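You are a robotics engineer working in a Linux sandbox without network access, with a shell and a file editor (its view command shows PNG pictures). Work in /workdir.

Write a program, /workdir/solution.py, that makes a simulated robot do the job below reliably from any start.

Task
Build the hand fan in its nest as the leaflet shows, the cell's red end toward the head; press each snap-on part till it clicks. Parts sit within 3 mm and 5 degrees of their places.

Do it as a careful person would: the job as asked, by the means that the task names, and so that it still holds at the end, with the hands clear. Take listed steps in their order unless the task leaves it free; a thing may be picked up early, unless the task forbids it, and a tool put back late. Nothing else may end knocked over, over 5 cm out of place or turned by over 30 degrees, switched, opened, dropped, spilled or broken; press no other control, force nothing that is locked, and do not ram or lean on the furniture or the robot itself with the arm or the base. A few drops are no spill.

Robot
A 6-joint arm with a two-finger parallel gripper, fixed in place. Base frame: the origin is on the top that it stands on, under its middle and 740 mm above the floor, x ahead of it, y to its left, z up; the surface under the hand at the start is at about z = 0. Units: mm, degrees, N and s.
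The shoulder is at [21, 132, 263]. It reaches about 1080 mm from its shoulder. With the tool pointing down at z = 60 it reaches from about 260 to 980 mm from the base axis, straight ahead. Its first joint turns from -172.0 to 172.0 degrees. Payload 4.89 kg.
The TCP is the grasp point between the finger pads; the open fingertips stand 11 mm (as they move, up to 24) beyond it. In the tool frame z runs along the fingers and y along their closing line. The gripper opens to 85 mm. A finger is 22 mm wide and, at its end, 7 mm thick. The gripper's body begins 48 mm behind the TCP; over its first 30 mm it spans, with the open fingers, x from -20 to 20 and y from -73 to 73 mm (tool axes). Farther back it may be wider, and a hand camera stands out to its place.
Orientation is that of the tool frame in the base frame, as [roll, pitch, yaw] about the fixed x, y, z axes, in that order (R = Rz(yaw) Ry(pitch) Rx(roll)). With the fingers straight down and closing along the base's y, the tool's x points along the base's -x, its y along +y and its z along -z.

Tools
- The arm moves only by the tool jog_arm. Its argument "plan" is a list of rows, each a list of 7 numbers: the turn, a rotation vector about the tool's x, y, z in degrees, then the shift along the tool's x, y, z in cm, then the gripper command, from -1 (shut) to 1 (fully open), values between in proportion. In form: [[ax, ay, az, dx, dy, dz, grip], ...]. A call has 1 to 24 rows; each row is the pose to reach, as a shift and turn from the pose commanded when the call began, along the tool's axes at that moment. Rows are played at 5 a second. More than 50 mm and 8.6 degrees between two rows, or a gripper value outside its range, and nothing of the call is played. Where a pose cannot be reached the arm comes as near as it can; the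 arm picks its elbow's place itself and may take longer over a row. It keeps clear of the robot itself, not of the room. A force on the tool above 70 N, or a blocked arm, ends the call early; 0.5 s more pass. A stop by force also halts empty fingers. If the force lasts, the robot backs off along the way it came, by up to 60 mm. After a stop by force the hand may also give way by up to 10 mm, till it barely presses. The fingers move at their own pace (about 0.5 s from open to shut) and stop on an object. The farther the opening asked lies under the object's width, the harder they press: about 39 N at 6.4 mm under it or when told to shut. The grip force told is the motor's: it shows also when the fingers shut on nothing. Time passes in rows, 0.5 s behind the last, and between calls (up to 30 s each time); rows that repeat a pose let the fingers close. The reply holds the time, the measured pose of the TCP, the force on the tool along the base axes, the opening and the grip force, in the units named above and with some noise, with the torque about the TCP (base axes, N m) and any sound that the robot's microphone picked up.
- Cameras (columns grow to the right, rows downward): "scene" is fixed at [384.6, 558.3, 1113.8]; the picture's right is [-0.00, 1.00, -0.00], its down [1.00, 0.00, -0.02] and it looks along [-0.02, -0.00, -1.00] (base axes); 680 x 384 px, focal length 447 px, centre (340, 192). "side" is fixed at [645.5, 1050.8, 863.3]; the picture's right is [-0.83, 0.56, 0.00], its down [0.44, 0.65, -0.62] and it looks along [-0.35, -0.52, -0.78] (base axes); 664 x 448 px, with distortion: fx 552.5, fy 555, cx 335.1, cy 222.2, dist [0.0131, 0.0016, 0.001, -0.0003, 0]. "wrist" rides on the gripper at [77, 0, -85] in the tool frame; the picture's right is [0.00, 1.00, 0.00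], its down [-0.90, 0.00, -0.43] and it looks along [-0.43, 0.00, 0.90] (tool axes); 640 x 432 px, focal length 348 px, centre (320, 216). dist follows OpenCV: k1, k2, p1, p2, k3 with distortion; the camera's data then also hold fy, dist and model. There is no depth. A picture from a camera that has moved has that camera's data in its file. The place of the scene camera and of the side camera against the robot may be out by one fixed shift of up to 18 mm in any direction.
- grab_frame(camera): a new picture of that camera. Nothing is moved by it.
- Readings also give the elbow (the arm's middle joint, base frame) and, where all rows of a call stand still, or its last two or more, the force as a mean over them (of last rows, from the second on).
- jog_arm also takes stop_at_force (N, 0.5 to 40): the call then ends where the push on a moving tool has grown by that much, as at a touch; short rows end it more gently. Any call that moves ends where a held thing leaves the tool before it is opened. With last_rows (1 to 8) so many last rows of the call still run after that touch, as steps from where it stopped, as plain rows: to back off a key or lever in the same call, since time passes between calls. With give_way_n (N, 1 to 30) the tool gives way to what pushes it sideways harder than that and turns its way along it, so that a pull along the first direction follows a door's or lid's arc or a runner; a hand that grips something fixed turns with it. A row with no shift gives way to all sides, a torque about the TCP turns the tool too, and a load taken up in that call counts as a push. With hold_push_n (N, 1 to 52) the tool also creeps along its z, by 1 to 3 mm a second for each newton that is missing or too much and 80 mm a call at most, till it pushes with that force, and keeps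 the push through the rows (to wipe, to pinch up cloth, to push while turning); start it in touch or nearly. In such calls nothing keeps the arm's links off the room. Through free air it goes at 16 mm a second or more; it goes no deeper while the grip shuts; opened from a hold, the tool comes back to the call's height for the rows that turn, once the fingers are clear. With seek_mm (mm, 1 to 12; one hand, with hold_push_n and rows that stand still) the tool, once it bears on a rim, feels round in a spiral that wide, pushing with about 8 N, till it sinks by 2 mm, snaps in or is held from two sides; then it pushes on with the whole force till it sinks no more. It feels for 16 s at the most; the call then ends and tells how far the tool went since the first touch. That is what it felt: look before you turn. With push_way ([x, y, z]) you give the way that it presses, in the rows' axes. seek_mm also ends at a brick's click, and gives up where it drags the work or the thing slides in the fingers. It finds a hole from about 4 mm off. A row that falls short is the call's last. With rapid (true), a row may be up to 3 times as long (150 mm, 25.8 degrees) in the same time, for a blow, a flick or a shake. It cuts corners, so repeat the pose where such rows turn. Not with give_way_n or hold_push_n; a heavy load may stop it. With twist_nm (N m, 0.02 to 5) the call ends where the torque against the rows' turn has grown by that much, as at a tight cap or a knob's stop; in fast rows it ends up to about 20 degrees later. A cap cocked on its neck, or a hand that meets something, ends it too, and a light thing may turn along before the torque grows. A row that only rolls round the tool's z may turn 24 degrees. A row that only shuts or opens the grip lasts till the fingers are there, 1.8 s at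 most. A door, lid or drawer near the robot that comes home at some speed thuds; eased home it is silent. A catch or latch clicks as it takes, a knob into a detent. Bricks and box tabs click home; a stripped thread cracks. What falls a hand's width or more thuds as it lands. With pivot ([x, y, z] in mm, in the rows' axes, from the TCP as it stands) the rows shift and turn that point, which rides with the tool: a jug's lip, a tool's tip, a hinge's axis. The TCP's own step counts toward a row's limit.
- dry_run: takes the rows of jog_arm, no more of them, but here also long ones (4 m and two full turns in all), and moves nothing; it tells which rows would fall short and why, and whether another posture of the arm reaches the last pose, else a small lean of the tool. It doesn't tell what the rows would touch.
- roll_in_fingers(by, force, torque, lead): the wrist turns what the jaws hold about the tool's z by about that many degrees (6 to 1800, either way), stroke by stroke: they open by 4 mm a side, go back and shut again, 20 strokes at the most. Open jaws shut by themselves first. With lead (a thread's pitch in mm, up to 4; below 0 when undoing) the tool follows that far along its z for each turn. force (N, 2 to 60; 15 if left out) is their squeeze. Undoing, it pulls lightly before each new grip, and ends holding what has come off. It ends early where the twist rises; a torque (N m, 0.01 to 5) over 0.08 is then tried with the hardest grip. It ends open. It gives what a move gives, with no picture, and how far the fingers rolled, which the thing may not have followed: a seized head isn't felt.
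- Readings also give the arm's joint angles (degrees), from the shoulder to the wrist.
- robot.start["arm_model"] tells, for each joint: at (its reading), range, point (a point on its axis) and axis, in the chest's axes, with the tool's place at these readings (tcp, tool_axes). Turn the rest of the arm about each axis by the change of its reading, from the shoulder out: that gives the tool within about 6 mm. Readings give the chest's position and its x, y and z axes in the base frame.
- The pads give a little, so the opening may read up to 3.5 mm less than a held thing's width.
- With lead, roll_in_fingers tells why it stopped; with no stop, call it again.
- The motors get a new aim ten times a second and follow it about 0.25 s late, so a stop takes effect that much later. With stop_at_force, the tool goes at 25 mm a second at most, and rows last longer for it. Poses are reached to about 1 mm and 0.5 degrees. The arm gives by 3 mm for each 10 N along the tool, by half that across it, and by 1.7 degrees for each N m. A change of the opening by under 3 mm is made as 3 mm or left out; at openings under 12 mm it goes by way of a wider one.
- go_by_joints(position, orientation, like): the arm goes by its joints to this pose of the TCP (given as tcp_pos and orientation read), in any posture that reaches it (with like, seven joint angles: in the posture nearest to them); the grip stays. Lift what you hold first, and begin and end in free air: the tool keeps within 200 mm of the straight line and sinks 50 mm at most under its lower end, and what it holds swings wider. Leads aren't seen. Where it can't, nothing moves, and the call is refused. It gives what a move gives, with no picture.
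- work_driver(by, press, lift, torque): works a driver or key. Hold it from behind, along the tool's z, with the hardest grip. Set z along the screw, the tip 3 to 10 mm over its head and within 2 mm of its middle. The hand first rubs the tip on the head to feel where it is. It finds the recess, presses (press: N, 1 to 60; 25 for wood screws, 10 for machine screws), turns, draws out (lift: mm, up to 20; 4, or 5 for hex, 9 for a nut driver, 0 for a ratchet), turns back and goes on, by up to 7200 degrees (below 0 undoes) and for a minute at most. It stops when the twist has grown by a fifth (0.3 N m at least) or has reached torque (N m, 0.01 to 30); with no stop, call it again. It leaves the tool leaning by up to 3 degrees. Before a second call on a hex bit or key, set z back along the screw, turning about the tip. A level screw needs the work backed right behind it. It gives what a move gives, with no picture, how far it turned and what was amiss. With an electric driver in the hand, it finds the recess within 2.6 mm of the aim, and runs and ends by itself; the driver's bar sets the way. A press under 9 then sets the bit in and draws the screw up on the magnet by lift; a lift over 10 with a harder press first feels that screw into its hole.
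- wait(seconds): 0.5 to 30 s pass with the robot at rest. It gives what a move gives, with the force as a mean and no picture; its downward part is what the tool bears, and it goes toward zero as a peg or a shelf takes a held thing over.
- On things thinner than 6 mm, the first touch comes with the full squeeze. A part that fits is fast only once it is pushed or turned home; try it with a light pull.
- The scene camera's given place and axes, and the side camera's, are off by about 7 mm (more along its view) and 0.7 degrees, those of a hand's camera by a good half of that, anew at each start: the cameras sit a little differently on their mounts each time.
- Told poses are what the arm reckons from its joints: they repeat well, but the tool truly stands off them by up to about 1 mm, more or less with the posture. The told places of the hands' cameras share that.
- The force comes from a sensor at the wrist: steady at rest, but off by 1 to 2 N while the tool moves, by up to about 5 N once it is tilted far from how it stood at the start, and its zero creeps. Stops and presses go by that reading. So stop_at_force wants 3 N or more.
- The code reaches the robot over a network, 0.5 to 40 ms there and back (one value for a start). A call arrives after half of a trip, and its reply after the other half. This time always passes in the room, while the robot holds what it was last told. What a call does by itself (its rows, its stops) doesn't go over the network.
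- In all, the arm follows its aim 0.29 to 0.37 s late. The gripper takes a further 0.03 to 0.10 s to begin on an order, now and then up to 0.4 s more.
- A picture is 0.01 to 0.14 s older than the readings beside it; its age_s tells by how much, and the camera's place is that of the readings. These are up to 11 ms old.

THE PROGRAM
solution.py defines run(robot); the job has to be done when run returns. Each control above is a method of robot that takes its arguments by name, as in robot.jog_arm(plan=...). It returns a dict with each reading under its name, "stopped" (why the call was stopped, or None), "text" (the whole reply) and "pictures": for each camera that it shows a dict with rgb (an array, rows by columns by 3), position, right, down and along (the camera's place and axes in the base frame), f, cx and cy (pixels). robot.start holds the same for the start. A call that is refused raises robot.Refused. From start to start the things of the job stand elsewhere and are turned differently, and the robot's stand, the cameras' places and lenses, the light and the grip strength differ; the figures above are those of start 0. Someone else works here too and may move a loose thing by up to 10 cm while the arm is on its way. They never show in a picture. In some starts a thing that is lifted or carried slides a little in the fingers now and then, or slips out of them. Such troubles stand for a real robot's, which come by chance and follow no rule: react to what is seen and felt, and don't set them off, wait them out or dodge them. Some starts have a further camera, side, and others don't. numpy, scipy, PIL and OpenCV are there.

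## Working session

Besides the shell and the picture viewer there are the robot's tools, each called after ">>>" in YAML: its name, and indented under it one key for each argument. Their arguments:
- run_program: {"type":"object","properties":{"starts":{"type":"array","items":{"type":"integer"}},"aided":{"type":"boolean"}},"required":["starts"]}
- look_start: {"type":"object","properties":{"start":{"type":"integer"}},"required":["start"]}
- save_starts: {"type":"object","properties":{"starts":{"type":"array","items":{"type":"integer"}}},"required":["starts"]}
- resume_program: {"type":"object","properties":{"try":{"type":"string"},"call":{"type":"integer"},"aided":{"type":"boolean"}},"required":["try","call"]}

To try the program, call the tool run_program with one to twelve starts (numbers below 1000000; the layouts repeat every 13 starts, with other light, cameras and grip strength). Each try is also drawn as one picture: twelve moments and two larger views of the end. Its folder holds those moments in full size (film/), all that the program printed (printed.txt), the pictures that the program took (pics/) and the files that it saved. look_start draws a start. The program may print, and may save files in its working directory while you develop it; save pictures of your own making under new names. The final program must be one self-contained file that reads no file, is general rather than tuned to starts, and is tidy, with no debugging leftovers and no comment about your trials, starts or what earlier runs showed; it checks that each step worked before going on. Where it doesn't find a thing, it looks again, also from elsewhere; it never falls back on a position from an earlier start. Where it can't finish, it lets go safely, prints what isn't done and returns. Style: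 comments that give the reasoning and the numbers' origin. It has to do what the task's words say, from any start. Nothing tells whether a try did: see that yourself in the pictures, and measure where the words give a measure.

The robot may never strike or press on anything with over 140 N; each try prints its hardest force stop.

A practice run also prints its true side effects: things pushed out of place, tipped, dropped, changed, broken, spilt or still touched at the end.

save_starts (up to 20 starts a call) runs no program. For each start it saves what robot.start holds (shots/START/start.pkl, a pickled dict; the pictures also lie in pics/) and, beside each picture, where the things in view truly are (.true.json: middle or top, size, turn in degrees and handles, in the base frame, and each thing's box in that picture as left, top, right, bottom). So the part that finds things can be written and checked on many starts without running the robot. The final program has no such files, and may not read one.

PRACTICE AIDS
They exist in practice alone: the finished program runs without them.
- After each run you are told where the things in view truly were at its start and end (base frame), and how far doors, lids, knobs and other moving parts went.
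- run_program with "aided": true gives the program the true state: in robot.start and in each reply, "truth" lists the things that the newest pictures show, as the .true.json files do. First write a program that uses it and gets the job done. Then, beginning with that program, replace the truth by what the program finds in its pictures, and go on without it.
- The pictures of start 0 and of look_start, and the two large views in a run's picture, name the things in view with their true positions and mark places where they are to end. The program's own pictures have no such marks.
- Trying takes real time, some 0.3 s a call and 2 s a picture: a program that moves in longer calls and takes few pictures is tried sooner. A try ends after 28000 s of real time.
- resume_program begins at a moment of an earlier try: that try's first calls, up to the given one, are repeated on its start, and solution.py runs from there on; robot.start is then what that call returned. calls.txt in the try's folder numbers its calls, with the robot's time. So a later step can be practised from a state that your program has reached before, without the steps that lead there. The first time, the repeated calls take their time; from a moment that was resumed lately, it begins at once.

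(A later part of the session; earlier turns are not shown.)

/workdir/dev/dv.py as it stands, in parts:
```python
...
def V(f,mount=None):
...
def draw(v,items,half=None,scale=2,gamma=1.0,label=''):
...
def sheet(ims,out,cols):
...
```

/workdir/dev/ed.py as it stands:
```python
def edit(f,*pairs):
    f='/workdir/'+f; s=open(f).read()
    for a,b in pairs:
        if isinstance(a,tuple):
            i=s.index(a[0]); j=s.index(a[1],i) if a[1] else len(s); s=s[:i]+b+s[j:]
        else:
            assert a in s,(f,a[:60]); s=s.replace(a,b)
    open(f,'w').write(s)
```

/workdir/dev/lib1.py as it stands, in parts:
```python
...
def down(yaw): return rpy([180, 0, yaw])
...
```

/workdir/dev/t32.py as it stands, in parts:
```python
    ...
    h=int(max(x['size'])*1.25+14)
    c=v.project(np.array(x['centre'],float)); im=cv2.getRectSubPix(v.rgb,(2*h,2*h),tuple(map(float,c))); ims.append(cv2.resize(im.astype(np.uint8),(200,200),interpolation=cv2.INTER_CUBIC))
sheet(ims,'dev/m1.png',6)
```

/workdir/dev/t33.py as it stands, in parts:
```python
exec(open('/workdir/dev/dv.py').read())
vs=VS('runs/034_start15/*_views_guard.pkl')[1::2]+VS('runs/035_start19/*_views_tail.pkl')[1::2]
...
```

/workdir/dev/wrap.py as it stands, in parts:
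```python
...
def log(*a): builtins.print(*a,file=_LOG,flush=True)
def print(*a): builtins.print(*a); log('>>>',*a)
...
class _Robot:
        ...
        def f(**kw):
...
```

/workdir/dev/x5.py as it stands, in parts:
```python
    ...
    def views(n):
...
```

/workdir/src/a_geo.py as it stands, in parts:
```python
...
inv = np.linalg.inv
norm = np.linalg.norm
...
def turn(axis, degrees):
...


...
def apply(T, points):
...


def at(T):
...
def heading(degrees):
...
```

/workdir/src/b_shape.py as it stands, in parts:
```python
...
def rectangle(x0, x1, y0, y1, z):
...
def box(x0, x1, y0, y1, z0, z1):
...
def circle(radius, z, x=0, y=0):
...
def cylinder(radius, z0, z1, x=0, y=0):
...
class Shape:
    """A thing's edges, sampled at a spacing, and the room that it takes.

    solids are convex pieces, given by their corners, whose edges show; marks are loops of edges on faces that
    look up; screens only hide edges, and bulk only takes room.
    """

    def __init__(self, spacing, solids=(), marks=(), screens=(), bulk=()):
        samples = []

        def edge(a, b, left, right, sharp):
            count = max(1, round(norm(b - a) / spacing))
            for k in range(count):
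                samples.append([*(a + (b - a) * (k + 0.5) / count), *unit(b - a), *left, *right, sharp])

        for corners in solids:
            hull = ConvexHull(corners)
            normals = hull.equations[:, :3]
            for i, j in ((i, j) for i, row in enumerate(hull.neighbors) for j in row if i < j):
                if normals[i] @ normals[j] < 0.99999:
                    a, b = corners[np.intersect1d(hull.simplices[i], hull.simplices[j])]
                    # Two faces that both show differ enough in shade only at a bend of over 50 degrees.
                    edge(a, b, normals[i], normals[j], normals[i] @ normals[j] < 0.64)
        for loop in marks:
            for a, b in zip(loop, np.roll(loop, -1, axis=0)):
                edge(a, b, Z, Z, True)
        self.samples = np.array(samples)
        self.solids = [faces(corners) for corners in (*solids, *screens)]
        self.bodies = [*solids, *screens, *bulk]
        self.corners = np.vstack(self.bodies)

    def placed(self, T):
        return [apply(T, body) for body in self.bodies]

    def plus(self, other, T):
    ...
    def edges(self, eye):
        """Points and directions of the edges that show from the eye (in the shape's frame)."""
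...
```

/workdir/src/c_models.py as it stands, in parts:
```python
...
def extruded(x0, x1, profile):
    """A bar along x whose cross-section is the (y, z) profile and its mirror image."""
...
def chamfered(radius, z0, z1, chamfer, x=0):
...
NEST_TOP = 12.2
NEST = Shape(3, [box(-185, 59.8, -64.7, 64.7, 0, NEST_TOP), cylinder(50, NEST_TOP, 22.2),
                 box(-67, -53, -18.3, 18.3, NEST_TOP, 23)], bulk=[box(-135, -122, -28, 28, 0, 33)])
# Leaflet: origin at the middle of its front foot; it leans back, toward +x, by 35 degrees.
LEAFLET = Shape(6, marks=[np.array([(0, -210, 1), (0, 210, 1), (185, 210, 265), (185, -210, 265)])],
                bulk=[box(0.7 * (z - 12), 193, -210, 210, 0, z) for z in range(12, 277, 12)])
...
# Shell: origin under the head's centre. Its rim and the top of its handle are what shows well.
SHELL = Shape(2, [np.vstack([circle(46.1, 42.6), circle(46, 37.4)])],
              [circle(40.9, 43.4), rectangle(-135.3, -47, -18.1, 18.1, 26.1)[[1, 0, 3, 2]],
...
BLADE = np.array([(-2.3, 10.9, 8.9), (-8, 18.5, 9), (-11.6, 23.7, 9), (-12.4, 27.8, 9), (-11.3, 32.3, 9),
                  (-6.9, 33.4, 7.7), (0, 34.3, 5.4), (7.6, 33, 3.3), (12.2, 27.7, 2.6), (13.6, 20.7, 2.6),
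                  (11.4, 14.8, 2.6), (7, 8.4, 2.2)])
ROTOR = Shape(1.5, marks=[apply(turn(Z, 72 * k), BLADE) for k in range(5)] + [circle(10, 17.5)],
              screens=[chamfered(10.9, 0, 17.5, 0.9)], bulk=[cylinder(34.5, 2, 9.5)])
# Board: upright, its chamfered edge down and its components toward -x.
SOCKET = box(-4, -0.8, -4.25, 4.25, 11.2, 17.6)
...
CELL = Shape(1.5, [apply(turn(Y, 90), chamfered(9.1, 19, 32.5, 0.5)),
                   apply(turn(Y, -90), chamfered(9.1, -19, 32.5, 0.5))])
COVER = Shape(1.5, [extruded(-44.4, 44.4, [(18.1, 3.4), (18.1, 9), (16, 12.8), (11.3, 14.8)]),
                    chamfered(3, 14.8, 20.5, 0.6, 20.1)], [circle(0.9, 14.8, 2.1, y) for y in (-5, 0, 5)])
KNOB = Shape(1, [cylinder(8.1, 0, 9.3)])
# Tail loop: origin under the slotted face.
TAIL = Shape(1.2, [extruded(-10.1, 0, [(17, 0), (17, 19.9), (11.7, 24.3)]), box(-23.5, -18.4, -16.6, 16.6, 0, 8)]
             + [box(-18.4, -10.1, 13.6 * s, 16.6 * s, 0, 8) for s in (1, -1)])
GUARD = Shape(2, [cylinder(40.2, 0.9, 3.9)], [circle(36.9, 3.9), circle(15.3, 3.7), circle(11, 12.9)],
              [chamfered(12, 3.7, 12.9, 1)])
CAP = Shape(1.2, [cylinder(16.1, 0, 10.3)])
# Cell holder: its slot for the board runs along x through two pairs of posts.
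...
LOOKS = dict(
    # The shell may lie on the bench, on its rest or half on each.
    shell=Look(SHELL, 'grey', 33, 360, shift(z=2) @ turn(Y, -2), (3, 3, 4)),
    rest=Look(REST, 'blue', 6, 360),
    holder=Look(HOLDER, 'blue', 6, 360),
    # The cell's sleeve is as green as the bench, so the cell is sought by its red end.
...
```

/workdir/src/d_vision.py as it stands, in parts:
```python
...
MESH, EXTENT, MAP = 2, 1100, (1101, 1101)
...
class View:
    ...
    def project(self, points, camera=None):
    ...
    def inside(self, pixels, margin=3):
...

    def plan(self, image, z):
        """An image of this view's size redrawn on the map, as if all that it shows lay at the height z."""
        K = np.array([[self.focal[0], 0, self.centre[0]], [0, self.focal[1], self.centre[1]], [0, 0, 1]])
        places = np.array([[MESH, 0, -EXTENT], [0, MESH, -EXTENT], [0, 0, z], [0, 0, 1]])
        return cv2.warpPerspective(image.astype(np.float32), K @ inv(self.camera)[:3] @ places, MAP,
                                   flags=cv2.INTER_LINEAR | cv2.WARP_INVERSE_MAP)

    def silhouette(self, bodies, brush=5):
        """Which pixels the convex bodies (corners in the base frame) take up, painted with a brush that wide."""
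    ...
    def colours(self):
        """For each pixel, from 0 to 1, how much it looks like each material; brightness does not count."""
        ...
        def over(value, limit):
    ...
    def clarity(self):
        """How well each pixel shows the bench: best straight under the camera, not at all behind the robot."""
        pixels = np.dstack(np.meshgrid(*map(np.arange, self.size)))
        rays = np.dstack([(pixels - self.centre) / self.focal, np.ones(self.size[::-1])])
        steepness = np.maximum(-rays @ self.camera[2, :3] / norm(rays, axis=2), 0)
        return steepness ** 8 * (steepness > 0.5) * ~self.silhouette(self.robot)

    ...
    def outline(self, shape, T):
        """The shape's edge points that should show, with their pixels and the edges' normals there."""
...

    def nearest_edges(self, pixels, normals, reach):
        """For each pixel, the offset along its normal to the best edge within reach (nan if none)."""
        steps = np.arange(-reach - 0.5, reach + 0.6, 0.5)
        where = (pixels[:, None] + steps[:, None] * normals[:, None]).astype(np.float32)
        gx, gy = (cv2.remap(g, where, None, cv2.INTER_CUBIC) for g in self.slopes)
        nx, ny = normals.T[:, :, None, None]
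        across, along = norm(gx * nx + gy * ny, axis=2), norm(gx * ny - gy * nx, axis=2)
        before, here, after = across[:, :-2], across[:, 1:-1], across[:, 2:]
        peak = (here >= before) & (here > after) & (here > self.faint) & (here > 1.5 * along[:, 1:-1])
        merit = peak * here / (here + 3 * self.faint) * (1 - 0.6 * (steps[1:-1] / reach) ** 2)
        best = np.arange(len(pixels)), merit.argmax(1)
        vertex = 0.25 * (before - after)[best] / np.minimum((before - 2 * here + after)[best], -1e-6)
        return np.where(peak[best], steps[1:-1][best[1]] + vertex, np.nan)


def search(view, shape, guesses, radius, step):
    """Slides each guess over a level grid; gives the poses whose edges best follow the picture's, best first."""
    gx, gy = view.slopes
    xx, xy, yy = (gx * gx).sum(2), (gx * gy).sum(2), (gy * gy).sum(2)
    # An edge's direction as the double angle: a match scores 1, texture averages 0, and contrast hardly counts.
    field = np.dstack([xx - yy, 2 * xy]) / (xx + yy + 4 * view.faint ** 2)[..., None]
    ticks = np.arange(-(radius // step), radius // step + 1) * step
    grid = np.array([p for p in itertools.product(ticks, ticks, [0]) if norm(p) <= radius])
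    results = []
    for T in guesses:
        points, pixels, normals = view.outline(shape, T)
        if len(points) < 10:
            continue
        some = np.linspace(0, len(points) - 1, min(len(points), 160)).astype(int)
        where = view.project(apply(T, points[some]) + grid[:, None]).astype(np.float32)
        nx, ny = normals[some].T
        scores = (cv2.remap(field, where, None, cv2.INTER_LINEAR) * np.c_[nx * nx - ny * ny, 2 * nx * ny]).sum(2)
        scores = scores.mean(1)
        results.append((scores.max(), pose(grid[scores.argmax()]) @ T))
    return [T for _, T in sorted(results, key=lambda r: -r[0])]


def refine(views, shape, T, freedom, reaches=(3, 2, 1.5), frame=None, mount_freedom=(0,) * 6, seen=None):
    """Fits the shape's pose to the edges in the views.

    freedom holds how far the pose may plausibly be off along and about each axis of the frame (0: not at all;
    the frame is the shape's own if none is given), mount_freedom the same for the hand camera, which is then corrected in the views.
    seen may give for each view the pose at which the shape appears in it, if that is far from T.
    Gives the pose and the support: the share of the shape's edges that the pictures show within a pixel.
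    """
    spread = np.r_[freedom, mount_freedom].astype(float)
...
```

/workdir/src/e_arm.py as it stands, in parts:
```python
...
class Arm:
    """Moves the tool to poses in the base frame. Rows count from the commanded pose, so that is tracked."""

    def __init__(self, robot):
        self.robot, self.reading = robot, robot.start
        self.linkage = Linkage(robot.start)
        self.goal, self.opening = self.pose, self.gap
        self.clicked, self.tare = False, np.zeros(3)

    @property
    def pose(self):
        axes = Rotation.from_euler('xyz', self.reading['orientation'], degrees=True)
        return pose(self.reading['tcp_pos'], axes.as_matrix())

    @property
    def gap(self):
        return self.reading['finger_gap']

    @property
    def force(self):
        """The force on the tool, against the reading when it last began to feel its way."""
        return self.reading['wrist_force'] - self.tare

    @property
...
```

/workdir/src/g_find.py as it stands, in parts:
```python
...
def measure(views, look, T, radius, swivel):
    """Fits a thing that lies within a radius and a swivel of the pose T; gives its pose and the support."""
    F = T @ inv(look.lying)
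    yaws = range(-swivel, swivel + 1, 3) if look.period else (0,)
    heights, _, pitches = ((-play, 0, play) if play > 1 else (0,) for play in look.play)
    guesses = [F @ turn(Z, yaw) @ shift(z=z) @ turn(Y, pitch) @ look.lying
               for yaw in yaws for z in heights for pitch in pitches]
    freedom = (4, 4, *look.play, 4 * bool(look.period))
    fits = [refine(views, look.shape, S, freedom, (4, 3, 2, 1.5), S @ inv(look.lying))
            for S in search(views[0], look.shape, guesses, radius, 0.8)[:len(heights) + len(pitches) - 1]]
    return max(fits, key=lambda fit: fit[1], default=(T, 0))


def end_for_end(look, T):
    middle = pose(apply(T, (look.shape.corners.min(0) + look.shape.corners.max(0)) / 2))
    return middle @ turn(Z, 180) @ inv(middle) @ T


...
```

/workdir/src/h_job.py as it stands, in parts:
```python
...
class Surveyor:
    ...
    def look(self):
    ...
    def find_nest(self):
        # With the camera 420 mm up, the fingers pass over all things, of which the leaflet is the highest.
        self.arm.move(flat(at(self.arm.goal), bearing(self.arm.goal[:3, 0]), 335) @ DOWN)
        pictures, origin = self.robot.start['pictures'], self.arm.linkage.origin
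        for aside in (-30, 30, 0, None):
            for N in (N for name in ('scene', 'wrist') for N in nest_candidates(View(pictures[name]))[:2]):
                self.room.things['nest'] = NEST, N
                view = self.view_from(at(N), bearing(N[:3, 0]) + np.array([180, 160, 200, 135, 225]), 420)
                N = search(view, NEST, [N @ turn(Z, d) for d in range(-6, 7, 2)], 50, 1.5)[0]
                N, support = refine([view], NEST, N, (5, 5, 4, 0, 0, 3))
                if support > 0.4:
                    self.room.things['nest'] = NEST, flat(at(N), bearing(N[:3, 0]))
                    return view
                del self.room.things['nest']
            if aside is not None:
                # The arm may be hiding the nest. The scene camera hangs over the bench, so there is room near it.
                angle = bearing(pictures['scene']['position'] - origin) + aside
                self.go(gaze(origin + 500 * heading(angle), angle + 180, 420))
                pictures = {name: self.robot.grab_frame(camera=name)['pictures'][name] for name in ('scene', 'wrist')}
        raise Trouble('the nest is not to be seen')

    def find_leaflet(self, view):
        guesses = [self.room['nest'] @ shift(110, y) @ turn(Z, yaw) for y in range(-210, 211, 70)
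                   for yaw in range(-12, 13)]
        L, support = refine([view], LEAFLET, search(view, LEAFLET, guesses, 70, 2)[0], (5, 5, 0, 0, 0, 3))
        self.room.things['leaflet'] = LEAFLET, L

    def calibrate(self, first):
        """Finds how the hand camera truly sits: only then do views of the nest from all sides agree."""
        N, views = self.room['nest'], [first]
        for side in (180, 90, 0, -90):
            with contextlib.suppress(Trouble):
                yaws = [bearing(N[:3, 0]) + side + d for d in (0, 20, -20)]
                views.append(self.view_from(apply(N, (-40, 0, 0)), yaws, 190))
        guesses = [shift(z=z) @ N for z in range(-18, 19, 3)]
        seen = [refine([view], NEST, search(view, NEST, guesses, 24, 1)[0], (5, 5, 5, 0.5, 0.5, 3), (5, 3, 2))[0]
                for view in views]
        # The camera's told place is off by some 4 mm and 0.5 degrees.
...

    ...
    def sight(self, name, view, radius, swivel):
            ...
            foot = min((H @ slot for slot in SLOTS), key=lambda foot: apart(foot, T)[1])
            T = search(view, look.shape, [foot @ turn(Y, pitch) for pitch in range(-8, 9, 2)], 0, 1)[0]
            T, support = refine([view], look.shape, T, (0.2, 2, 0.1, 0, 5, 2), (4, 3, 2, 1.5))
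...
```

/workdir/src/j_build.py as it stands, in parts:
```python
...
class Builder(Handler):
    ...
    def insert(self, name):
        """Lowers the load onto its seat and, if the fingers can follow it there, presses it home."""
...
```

View /workdir/dev/m1.png

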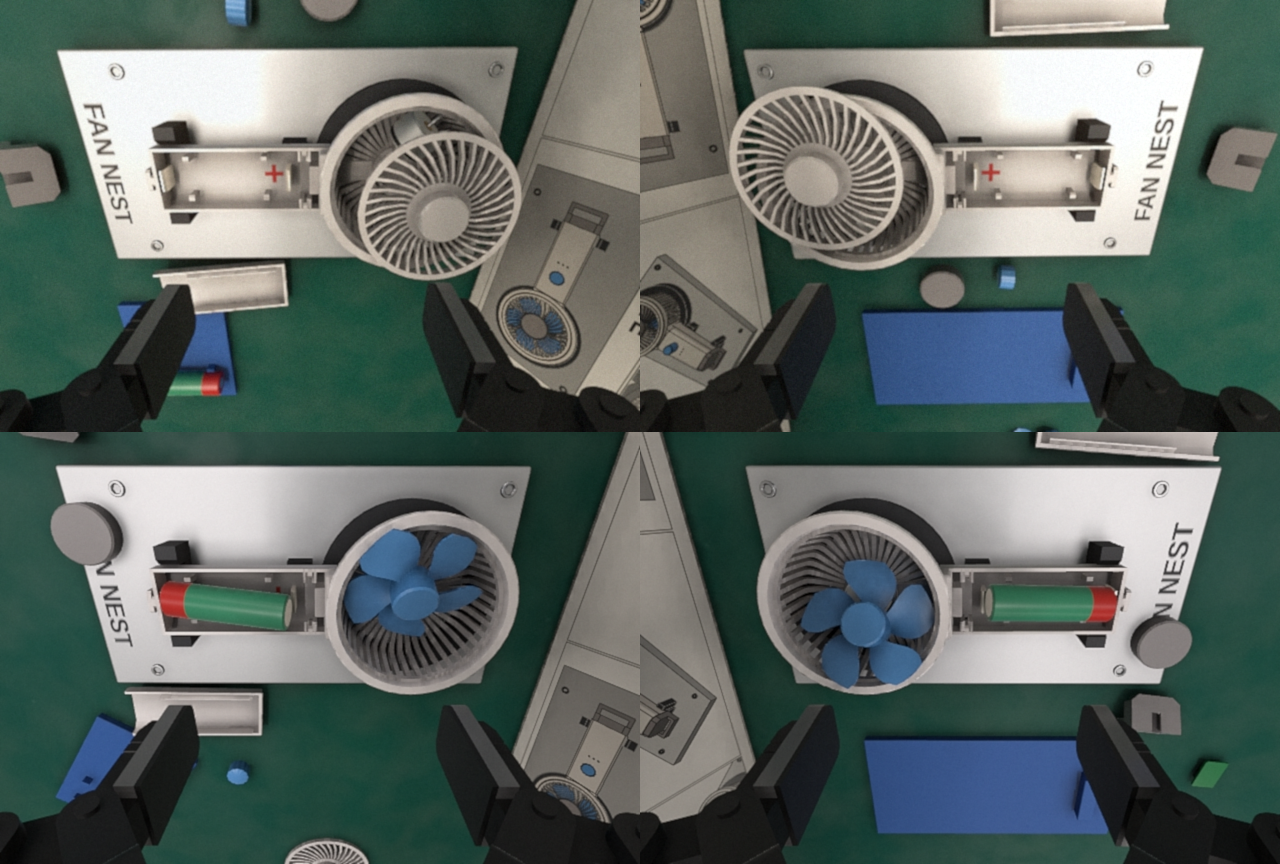

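```bash
cd /workdir && cat > dev/p1.py <<'E'
import sys; sys.path.insert(0,'/workdir/dev')
from ed import edit
edit('src/b_shape.py',
(('    solids are convex pieces','        samples = []'),'''    solids are convex pieces, given by their corners, whose edges show; marks and undersides are loops of edges on
    faces that look up and down; screens only hide edges. The room is that of the solids and screens, or the bulk.
    """

    def __init__(self, spacing, solids=(), marks=(), screens=(), undersides=(), bulk=()):
'''),
(('        for loop in marks:','        self.samples = np.array'),'''        for loops, normal in ((marks, Z), (undersides, -Z)):
            for a, b in (side for loop in loops for side in zip(loop, np.roll(loop, -1, axis=0))):
                edge(a, b, normal, normal, True)
'''),
('self.bodies = [*solids, *screens, *bulk]','self.bodies = list(bulk) or [*solids, *screens]'),
('''        self.corners = np.vstack(self.bodies)

''','''        self.corners = np.vstack(self.bodies)
        self.middle = (self.corners.min(0) + self.corners.max(0)) / 2
        self.radius = norm(self.corners - self.middle, axis=1).max()

'''))
edit('src/c_models.py',
(('NEST = Shape(','# Leaflet:'),'''NEST_PIECES = [box(-185, 59.8, -64.7, 64.7, 0, NEST_TOP), cylinder(50, NEST_TOP, 22.2),
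               box(-67, -53, -18.3, 18.3, NEST_TOP, 23)]
NEST = Shape(3, NEST_PIECES, bulk=NEST_PIECES + [box(-135, -122, 18 * s, 28 * s, 0, 33) for s in (1, -1)])
'''),
(('SHELL = Shape(','MOTOR = '),'''BOWL = [np.array([r * heading(a + side) + z * Z for side in (0, 15) for r, z in ((37, 8), (41, 8), (41, 43), (46, 43))])
        for a in range(0, 360, 15)] + [cylinder(37, 0, 8.5)]
TROUGH = [box(-135, -44, -18.1, 18.1, 11, 15), box(-140, -133, -18.1, 18.1, 11, 26),
          *(box(-135, -44, 16.3 * s, 18.1 * s, 11, 26) for s in (1, -1))]
SHELL = Shape(2, [np.vstack([circle(46.1, 42.6), circle(46, 37.4)])],
              [circle(40.9, 43.4), rectangle(-135.3, -47, -18.1, 18.1, 26.1), rectangle(-133.2, -47, -16.3, 16.3, 26.1)],
              [cylinder(44, 14, 41.9)], bulk=BOWL + TROUGH)
'''),
(('ROTOR = Shape(','# Board:'),'''BLADES, HUB = [apply(turn(Z, 72 * k), BLADE) for k in range(5)], chamfered(10.9, 0, 17.5, 0.9)
ROTOR = Shape(1.5, [], BLADES + [circle(10, 17.5)], [HUB], BLADES + [circle(10.9, 0)], [HUB, cylinder(34.5, 2, 9.2)])
'''),
('for y in (-5, 0, 5)])','for y in (-5, 0, 5)],\n              undersides=[rectangle(-42.7, 44.4, -15.5, 15.5, 1)])'),
('KNOB = Shape(1, [cylinder(8.1, 0, 9.3)])','KNOB = Shape(1, [cylinder(8.1, 0, 9.3)], undersides=[circle(3.4, 0)])'),
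('[chamfered(12, 3.7, 12.9, 1)])','[chamfered(12, 3.7, 12.9, 1)], [circle(36.9, 0.9), circle(15.3, 0.9)])'),
('CAP = Shape(1.2, [cylinder(16.1, 0, 10.3)])','CAP = Shape(1.2, [cylinder(16.1, 0, 10.3)], undersides=[circle(12.3, 0)])'),
)
edit('src/d_vision.py',
(('    def nearest_edges','def nearest_edges_END' ) if 0 else '    def nearest_edges(self','''    def changes(self, earlier):
        """Which pixels show something else than an earlier view from the same place does."""
        pixels = np.dstack(np.meshgrid(*map(np.arange, self.size)))
        rays = np.dstack([(pixels - self.centre) / self.focal, np.ones(self.size[::-1])]) @ self.camera[:3, :3].T
        places = at(self.camera) + rays * (25 - self.camera[2, 3]) / rays[..., 2:]
        then = cv2.remap(earlier.rgb, earlier.project(places).astype(np.float32), None, cv2.INTER_LINEAR,
                         borderMode=cv2.BORDER_REPLICATE)
        now, then = (np.log(cv2.GaussianBlur(rgb, (0, 0), 0.8) + 25) for rgb in (self.rgb, then))
        # Old edges may be off by a pixel, as the shell has some play; a shadow is too soft to count.
        square = np.ones((3, 3))
        excess = now - np.clip(now, cv2.erode(then, square), cv2.dilate(then, square))
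        return cv2.morphologyEx(excess, cv2.MORPH_GRADIENT, square).max(2) > 0.09

    def keep(self, mask):
        """Forgets all edges but those in or next to the mask."""
        mask = cv2.dilate(mask.astype(np.uint8), np.ones((3, 3)))[..., None]
        self.slopes = [slope * mask for slope in self.slopes]

    def directions(self, blur=0):
        """The edges' directions as double angles: a match scores 1, texture averages 0, and contrast hardly counts."""
        gx, gy = self.slopes
        xx, xy, yy = (gx * gx).sum(2), (gx * gy).sum(2), (gy * gy).sum(2)
        field = np.dstack([xx - yy, 2 * xy]) / (xx + yy + 4 * self.faint ** 2)[..., None]
        return cv2.GaussianBlur(field, (0, 0), blur) if blur else field

    def nearest_edges(self'''),
(('def search(view','def refine('),'''def lattice(radius, step, height=0):
    """Shifts a step apart, within a radius sideways and a height up and down."""
    level, upright = (np.arange(-(span // step), span // step + 1) * step for span in (radius, height))
    return np.array([p for p in itertools.product(level, level, upright) if norm(p[:2]) <= radius])


def search(views, shape, guesses, shifts, blur=0):
    """Tries each guess with all the shifts; gives the poses whose edges best follow the pictures', best first."""
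    fields, results = [view.directions(blur) for view in views], []
    for T in guesses:
        scores = np.zeros(len(shifts))
        for view, field in zip(views, fields):
            points, _, normals = view.outline(shape, T)
            if len(points):
                some = np.linspace(0, len(points) - 1, min(len(points), 160 // len(views))).astype(int)
                where = view.project(apply(T, points[some]) + shifts[:, None]).astype(np.float32)
                nx, ny = normals[some].T
                matches = cv2.remap(field, where, None, cv2.INTER_LINEAR) * np.c_[nx * nx - ny * ny, 2 * nx * ny]
                scores += matches.sum(2).mean(1) * len(points)
        results.append((scores.max(), pose(shifts[scores.argmax()]) @ T))
    return [T for _, T in sorted(results, key=lambda result: -result[0])]


'''))
edit('src/g_find.py',
('search(views[0], look.shape, guesses, radius, 0.8)','search(views[:1], look.shape, guesses, lattice(radius, 0.8))'),
('pose(apply(T, (look.shape.corners.min(0) + look.shape.corners.max(0)) / 2))','pose(apply(T, look.shape.middle))'))
s=open('/workdir/src/g_find.py').read()
open('/workdir/src/g_find.py','w').write(s+'''

def attitudes(look):
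    """All the ways in which a thing may be turned, about 15 degrees apart; the shell is too big to turn over."""
    spins = [turn(Y, -90)] if look.shape is CELL else [turn(Z, spin) for spin in range(0, look.period or 1, 15)]
    return [turn(Z, yaw) @ turn(Y, tilt) @ turn(Z, -yaw * bool(look.period)) @ spin
            for tilt in range(0, 31 if look.shape is SHELL else 181, 15) for spin in spins
            for yaw in np.linspace(0, 360, max(1, round(24 * np.sin(np.radians(tilt)))), endpoint=False)]


def evidence(views, shape, T):
    """The number of the shape's edge points that show, less half the number of those that should and do not."""
    outlines = [(view, *view.outline(shape, T)[1:]) for view in views]
    return sum((1.5 * (abs(view.nearest_edges(pixels, normals, 1.5)) < 1) - 0.5).sum()
               for view, pixels, normals in outlines if len(pixels))


def measure_fallen(views, look, places):
    """Fits a thing that lies any way up near one of the places, to views that have kept few other edges."""
    shape = look.shape
    size = shape.radius * views[0].focal[0] / views[0].camera[2, 3]  # in pixels
    crowding = sum(np.sqrt(cv2.remap(cv2.GaussianBlur(norm(view.directions(), axis=2), (0, 0), size / 2),
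                                     view.project(places).astype(np.float32), None, cv2.INTER_LINEAR))
                   for view in views)
    centre = places[np.unravel_index(crowding.argmax(), crowding.shape)]
    guesses = [pose(centre) @ R @ pose(-shape.samples[:, :3].mean(0)) for R in attitudes(look)]
    # Half of the 15 degrees between attitudes moves the outermost edges by an eighth of the size.
    step = 1.5 + shape.radius / 25
    rough = search(views, shape, guesses, lattice(4 * step, step, 4 * step), 1 + size / 25)
    freedom = (5, 5, 5, 10 * (shape is not CELL), 10, 10 * bool(look.period))
    fits = [refine(views, shape, T, freedom, (7, 5, 3, 2, 1.5), T @ pose(shape.middle)) for T in rough[:30]]
    return max(fits, key=lambda fit: evidence(views, shape, fit[0]))
''')
edit('src/h_job.py',
('search(view, NEST, [N @ turn(Z, d) for d in range(-6, 7, 2)], 50, 1.5)','search([view], NEST, [N @ turn(Z, d) for d in range(-6, 7, 2)], lattice(50, 1.5))'),
('search(view, LEAFLET, guesses, 70, 2)','search([view], LEAFLET, guesses, lattice(70, 2))'),
('search(view, NEST, guesses, 24, 1)','search([view], NEST, guesses, lattice(24, 1))'),
('search(view, look.shape, [foot @ turn(Y, pitch) for pitch in range(-8, 9, 2)], 0, 1)','search([view], look.shape, [foot @ turn(Y, pitch) for pitch in range(-8, 9, 2)], lattice(0, 1))'))
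E
python3 dev/p1.py
cat > dev/t34.py <<'E'
exec(open('/workdir/dev/dv.py').read())
import time
def truth(r,n):
    t=r.get('truth') or []
    return {x['name'].split()[-1].replace('loop','tail'):x for x in (t['things'] if isinstance(t,dict) else t)}.get(n)
ims=[]
def show(n,vs,T,s,t0):
    x=next(truth(v.r,n) for v in vs if truth(v.r,n)); sh=LOOKS[n].shape; C=apply(T,sh.corners)
    print(n,'err',((C.min(0)+C.max(0))/2-x['centre']).round(1),'tilt %.0f true %s'%(np.degrees(np.arccos(T[2,2])),x['tilt']),'sup %.2f ev %.0f'%(s,evidence(vs,sh,T)),'%.0fs'%(time.time()-t0))
    v=max(vs,key=lambda v:len(v.outline(sh,T)[0])*v.inside(v.project(C)).mean()**3); h=int(sh.radius*2+10)
    ims.append(cv2.resize(draw(v,[(sh,T)],h,3,label=''),(240,240),interpolation=cv2.INTER_AREA))
    c=v.project(apply(T,sh.middle)); ims.append(cv2.resize(cv2.cvtColor((cv2.getRectSubPix(norm(v.directions(),axis=2),(2*h,2*h),tuple(map(float,c)))*255).astype(np.uint8),cv2.COLOR_GRAY2RGB),(240,240)))
for run in sys.argv[1:]:
    fs=sorted(glob.glob(f'/workdir/runs/{run}/*_views_*.pkl')); before=None
    for n,g in itertools.groupby(fs,lambda f:f[:-4].split('_')[-1]):
        g=list(g); vs=[V(f) for f in g]
        if before:
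            t0=time.time()
            for v,b in zip(vs,before): v.keep(v.changes(b)&~v.silhouette(v.robot))
            N=vs[0].r['things']['nest']
            places=apply(N,np.stack(np.meshgrid(np.arange(-230,100,3),np.arange(-110,111,3),np.arange(4,70,3),indexing='ij'),-1).reshape(110,-1,3))
            T,s=measure_fallen(vs,LOOKS[n],places); show(n,vs,T,s,t0)
        before=vs
    fs=sorted(glob.glob(f'/workdir/runs/{run}/*_run_*.pkl'))
    for n,g in itertools.groupby(fs,lambda f:f[:-4].split('_')[-1]):
        vs=[V(f) for f in g]; t0=time.time(); x=truth(vs[0].r,n)
        places=np.array(x['centre'])*(1,1,0)+(5,-4,10)+lattice(20,3,6)[None]
        T,s=measure_fallen(vs,LOOKS[n],places); show(n,vs,T,s,t0)
sheet(ims,'/workdir/dev/m1.png',6)
E
python3 dev/t34.py 033_start15 034_start15 035_start19
```

```text
motor err [1.9 0.3 3. ] tilt 148 true 143 sup 0.91 ev 350 2s
rotor err [1.1 0.5 0.3] tilt 0 true 0 sup 0.92 ev 699 8s
board err [-0.3  0.2  0.6] tilt 93 true 90 sup 0.78 ev 362 29s
cover err [-0.3 -0.2 -2.5] tilt 166 true 0 sup 0.51 ev 290 36s
knob err [ 0.1 -0.2  0.4] tilt 91 true 90 sup 0.81 ev 195 2s
tail err [-1.4  0.8  0.2] tilt 88 true 90 sup 0.52 ev 280 35s
motor err [ 1.8  2.9 -0.1] tilt 73 true 70 sup 0.54 ev 212 3s
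knob err [-0.  -0.2  0.5] tilt 90 true 90 sup 0.70 ev 196 2s
cap err [-76.6  99.1   4.4] tilt 88 true 0 sup 0.36 ev 34 3s
tail err [-234.3   24.1   35.8] tilt 91 true 128 sup 0.25 ev -171 42s
cover err [ 0.1  0.2 -0.8] tilt 173 true 174 sup 0.70 ev 670 43s
guard err [ 13.8 -10.7 -11.7] tilt 44 true 0 sup 0.27 ev -140 5s
rotor err [-10.7  29.  -31.5] tilt 89 true 20 sup 0.23 ev -107 11s
cell err [-119.5  -28.9   -6.2] tilt 59 true 120 sup 0.36 ev 31 3s
knob err [-127.7 -128.9   34.7] tilt 77 true 0 sup 0.41 ev 32 3s
cover err [-7.4 -5.1  7.3] tilt 179 true 174 sup 0.49 ev 260 43s
cap err [0.1 0.4 0.4] tilt 3 true 0 sup 0.84 ev 361 3s
tail err [-1.7  3.8 -8.5] tilt 78 true 128 sup 0.40 ev 63 39s
```

View /workdir/dev/m1.png

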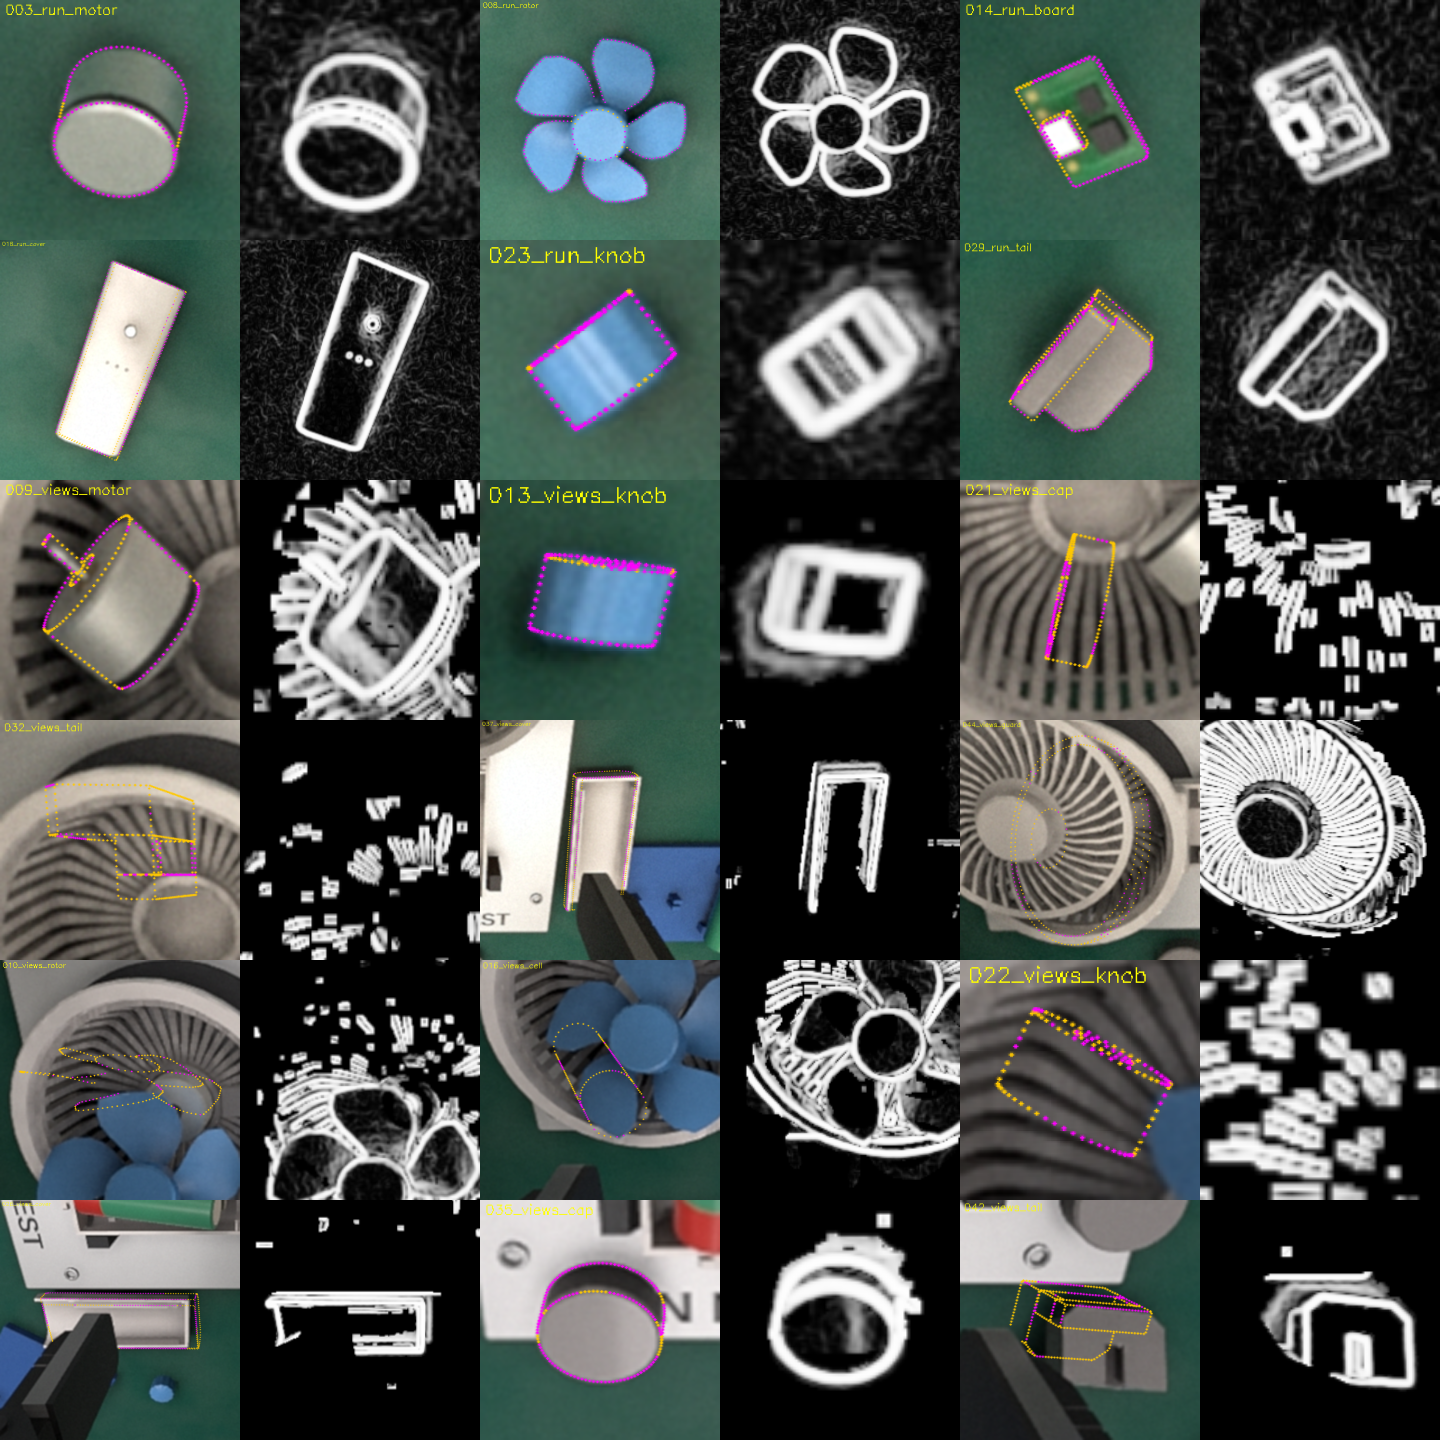

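```bash
cd /workdir && cat > dev/p2.py <<'E'
import sys; sys.path.insert(0,'/workdir/dev')
from ed import edit
edit('src/d_vision.py',
(('    def changes(self','    def directions'),'''    def changes(self, earlier):
        """For each pixel, from 0 to 1, how much it shows something else than an earlier view from the same place."""
        places = at(self.camera) + self.rays * (25 - self.camera[2, 3]) / self.rays[..., 2:]
        then = cv2.remap(earlier.rgb, earlier.project(places).astype(np.float32), None, cv2.INTER_LINEAR,
                         borderMode=cv2.BORDER_REPLICATE)
        # The shell's play in the nest may have moved its edges and its fine grille by a pixel or two.
        now, then = (np.log(cv2.GaussianBlur(rgb, (0, 0), 1.5) + 25) for rgb in (self.rgb, then))
        excess = now - np.clip(now, cv2.erode(then, np.ones((3, 3))), cv2.dilate(then, np.ones((3, 3))))
        # A change of hue cannot be a shadow, so it counts threefold.
        change = abs(excess).max(2) + 2 * np.ptp(excess, axis=2)
        return np.clip(change / 0.15 - 0.3, 0, 1) * ~self.silhouette(self.robot)

    def keep(self, mask):
        """Forgets all edges but those in or next to the mask."""
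        mask = cv2.dilate(mask.astype(np.uint8), np.ones((5, 5)))[..., None]
        self.slopes = [slope * mask for slope in self.slopes]

'''),
(('''        pixels = np.dstack(np.meshgrid(*map(np.arange, self.size)))
        rays = np.dstack([(pixels - self.centre) / self.focal, np.ones(self.size[::-1])])
        steepness''','        return steepness'),'''        steepness = np.maximum(-self.rays[..., 2] / norm(self.rays, axis=2), 0)
'''),
('''    def plan(self''','''    @property
    def rays(self):
        """The direction in which each pixel looks."""
        pixels = np.dstack(np.meshgrid(*map(np.arange, self.size)))
        return np.dstack([(pixels - self.centre) / self.focal, np.ones(self.size[::-1])]) @ self.camera[:3, :3].T

    def plan(self'''),
(('def search(views','def refine('),'''def distinct(pixels):
    """The numbers of those pixels that are left when each square of four keeps one."""
    return np.sort(np.unique(pixels // 2 @ (1, 1000), return_index=True)[1])


def search(views, shape, guesses, shifts, blur=0):
    """Tries each guess with all the shifts; gives the poses whose edges best follow the pictures', best first."""
    fields, results = [view.directions(blur) for view in views], []
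    for T in guesses:
        scores = np.zeros(len(shifts))
        for view, field in zip(views, fields):
            points, pixels, normals = view.outline(shape, T)
            count = len(distinct(pixels))
            if count:
                some = distinct(pixels)[np.linspace(0, count - 1, min(count, 160 // len(views))).astype(int)]
                lens = view.matrix.astype(np.float32)
                starts, steps = lens[:, :3] @ apply(T, points[some]).T + lens[:, 3:], lens[:, :3] @ shifts.T
                u, v, w = starts.astype(np.float32)[:, :, None] + steps.astype(np.float32)[:, None]
                nx, ny = normals[some].T
                found = cv2.remap(field, u / w, v / w, cv2.INTER_LINEAR)
                scores += ((nx * nx - ny * ny) @ found[..., 0] + 2 * nx * ny @ found[..., 1]) * count / len(some)
        results.append((scores.max(), pose(shifts[scores.argmax()]) @ T))
    return [T for _, T in sorted(results, key=lambda result: -result[0])]


'''),
(('''        K = np.array([[self.focal[0]''','''                                   flags'''),'''        places = np.array([[MESH, 0, -EXTENT], [0, MESH, -EXTENT], [0, 0, z], [0, 0, 1]])
        return cv2.warpPerspective(image.astype(np.float32), self.matrix @ places, MAP,
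'''),
('''    @property
    def rays''','''    @property
    def matrix(self):
        """Takes points of the base frame to pixels, both in homogeneous form."""
        return np.vstack([np.c_[np.diag(self.focal), self.centre], Z]) @ inv(self.camera)[:3]

    @property
    def rays'''))
edit('src/g_find.py',
(('def evidence',None),'''def evidence(views, shape, T):
    """The number of the shape's edge points that show, less half the number of those that should and do not."""
    total = 0
    for view in views:
        _, pixels, normals = view.outline(shape, T)
        if len(pixels):
            shows = abs(view.nearest_edges(pixels, normals, 1.5)) < 1
            total += len(distinct(pixels[shows])) - len(distinct(pixels[~shows])) / 2
    return total


def measure_fallen(views, masks, look, places):
    """Fits a thing that lies any way up, near one of the places, where the masks of the views show something."""
    shape = look.shape
    size = shape.radius * views[0].focal[0] / views[0].camera[2, 3]  # in pixels
    votes = 0
    for view, mask in zip(views, masks):
        view.keep(mask > 0.3)
        blurred = cv2.GaussianBlur(mask.astype(np.float32), (0, 0), size / 3)
        votes += np.sqrt(cv2.remap(blurred, view.project(places).astype(np.float32), None, cv2.INTER_LINEAR))
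    centre = places[np.unravel_index(votes.argmax(), votes.shape)]
    guesses = [pose(centre) @ R @ pose(-shape.middle) for R in attitudes(look)]
    step = 1.5 + shape.radius / 25
    rough = search(views, shape, guesses, lattice(5 * step, step, 6 * step), 1 + size / 25)
    freedom = (5, 5, 5, 10 * (shape is not CELL), 10, 10 * bool(look.period))

    def best(guesses):
        fits = [refine(views, shape, T, freedom, (7, 5, 3, 2, 1.5), T @ pose(shape.middle)) for T in guesses]
        return max(fits, key=lambda fit: evidence(views, shape, fit[0]))

    # Many a part has nearly the same outline when it is turned over or end for end.
    T, _ = best(rough[:30])
    twins = [pose(dz * Z) @ T @ pose(shape.middle) @ turn(axis, 180) @ pose(-shape.middle)
             for axis in (X, Y, Z) for dz in (-5, 0, 5)]
    return best([T, *search(views, shape, twins, lattice(4, 1, 3), 1)])
'''))
edit('src/c_models.py',
(('TAIL = Shape(','GUARD = '),'''TAIL = Shape(1.2, [extruded(-10.1, 0, [(17, 0), (17, 19.9), (11.7, 24.3)]), box(-23.5, -18.4, -16.6, 16.6, 0, 8),
                   *(box(-18.4, -10.1, 13.6 * s, 16.6 * s, 0, 8) for s in (1, -1)), box(-0.1, 0, -3.3, 3.3, 0, 14)])
'''))
edit('dev/t34.py',
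('''            for v,b in zip(vs,before): v.keep(v.changes(b)&~v.silhouette(v.robot))
''','''            ms=[v.changes(b) for v,b in zip(vs,before)]
'''),
('T,s=measure_fallen(vs,LOOKS[n],places); show(n,vs,T,s,t0)\n        before','T,s=measure_fallen(vs,ms,LOOKS[n],places); show(n,vs,T,s,t0,ms)\n        before'),
('T,s=measure_fallen(vs,LOOKS[n],places); show(n,vs,T,s,t0)','ms=[np.max(list(v.colours.values()),axis=0) for v in vs]; T,s=measure_fallen(vs,ms,LOOKS[n],places); show(n,vs,T,s,t0,ms)'),
('def show(n,vs,T,s,t0)','def show(n,vs,T,s,t0,ms)'),
('norm(v.directions(),axis=2),','ms[vs.index(v)].astype(np.float32),'),
("'/workdir/dev/m1.png'","'/workdir/dev/f_'+sys.argv[1][:3]+'.png'"),('(240,240)','(200,200)'))
E
python3 dev/p2.py; export OMP_NUM_THREADS=1; (python3 dev/t34.py 034_start15 > dev/o1.txt 2>&1 &  python3 dev/t34.py 035_start19 033_start15 > dev/o2.txt 2>&1; wait); cat dev/o1.txt dev/o2.txt; python3 -c "
import cv2,numpy as np
cv2.imwrite('dev/m1.png',np.vstack([cv2.imread('dev/f_034.png'),cv2.imread('dev/f_035.png')]))"
```

```text
motor err [ 2.2  3.3 -0.1] tilt 70 true 70 sup 0.58 ev 220 3s
knob err [-0.  -0.2  0.5] tilt 90 true 90 sup 0.72 ev 136 3s
cap err [-0.4 -1.1 -0.4] tilt 1 true 0 sup 0.85 ev 295 3s
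tail err [ 2.4 -1.   4.9] tilt 134 true 128 sup 0.78 ev 233 34s
cover err [-0.1  0.2  0.8] tilt 174 true 174 sup 0.69 ev 535 32s
guard err [-0.7  0.5  1.4] tilt 0 true 0 sup 0.74 ev 726 5s
rotor err [ 0.1 -2.1 -2.5] tilt 20 true 20 sup 0.84 ev 744 8s
cell err [-85.4  -2.3  -8.6] tilt 70 true 120 sup 0.39 ev 42 3s
knob err [-81.  -26.6  -4. ] tilt 102 true 0 sup 0.22 ev -20 2s
cover err [-4.8  1.   1.6] tilt 174 true 174 sup 0.62 ev 439 31s
cap err [0.1 0.4 0.5] tilt 3 true 0 sup 0.84 ev 283 3s
tail err [4.4 0.4 0.7] tilt 116 true 128 sup 0.40 ev 32 33s
motor err [2.  0.2 2.9] tilt 148 true 143 sup 0.81 ev 225 2s
rotor err [1.1 0.5 0.3] tilt 0 true 0 sup 0.92 ev 692 6s
board err [-0.3  0.1  0.6] tilt 92 true 90 sup 0.77 ev 230 17s
cover err [-0.3  0.   1.8] tilt 0 true 0 sup 0.99 ev 598 25s
knob err [ 0.1 -0.2  0.4] tilt 91 true 90 sup 0.82 ev 124 2s
tail err [-1.4  0.7  0.1] tilt 88 true 90 sup 0.52 ev 188 27s
```

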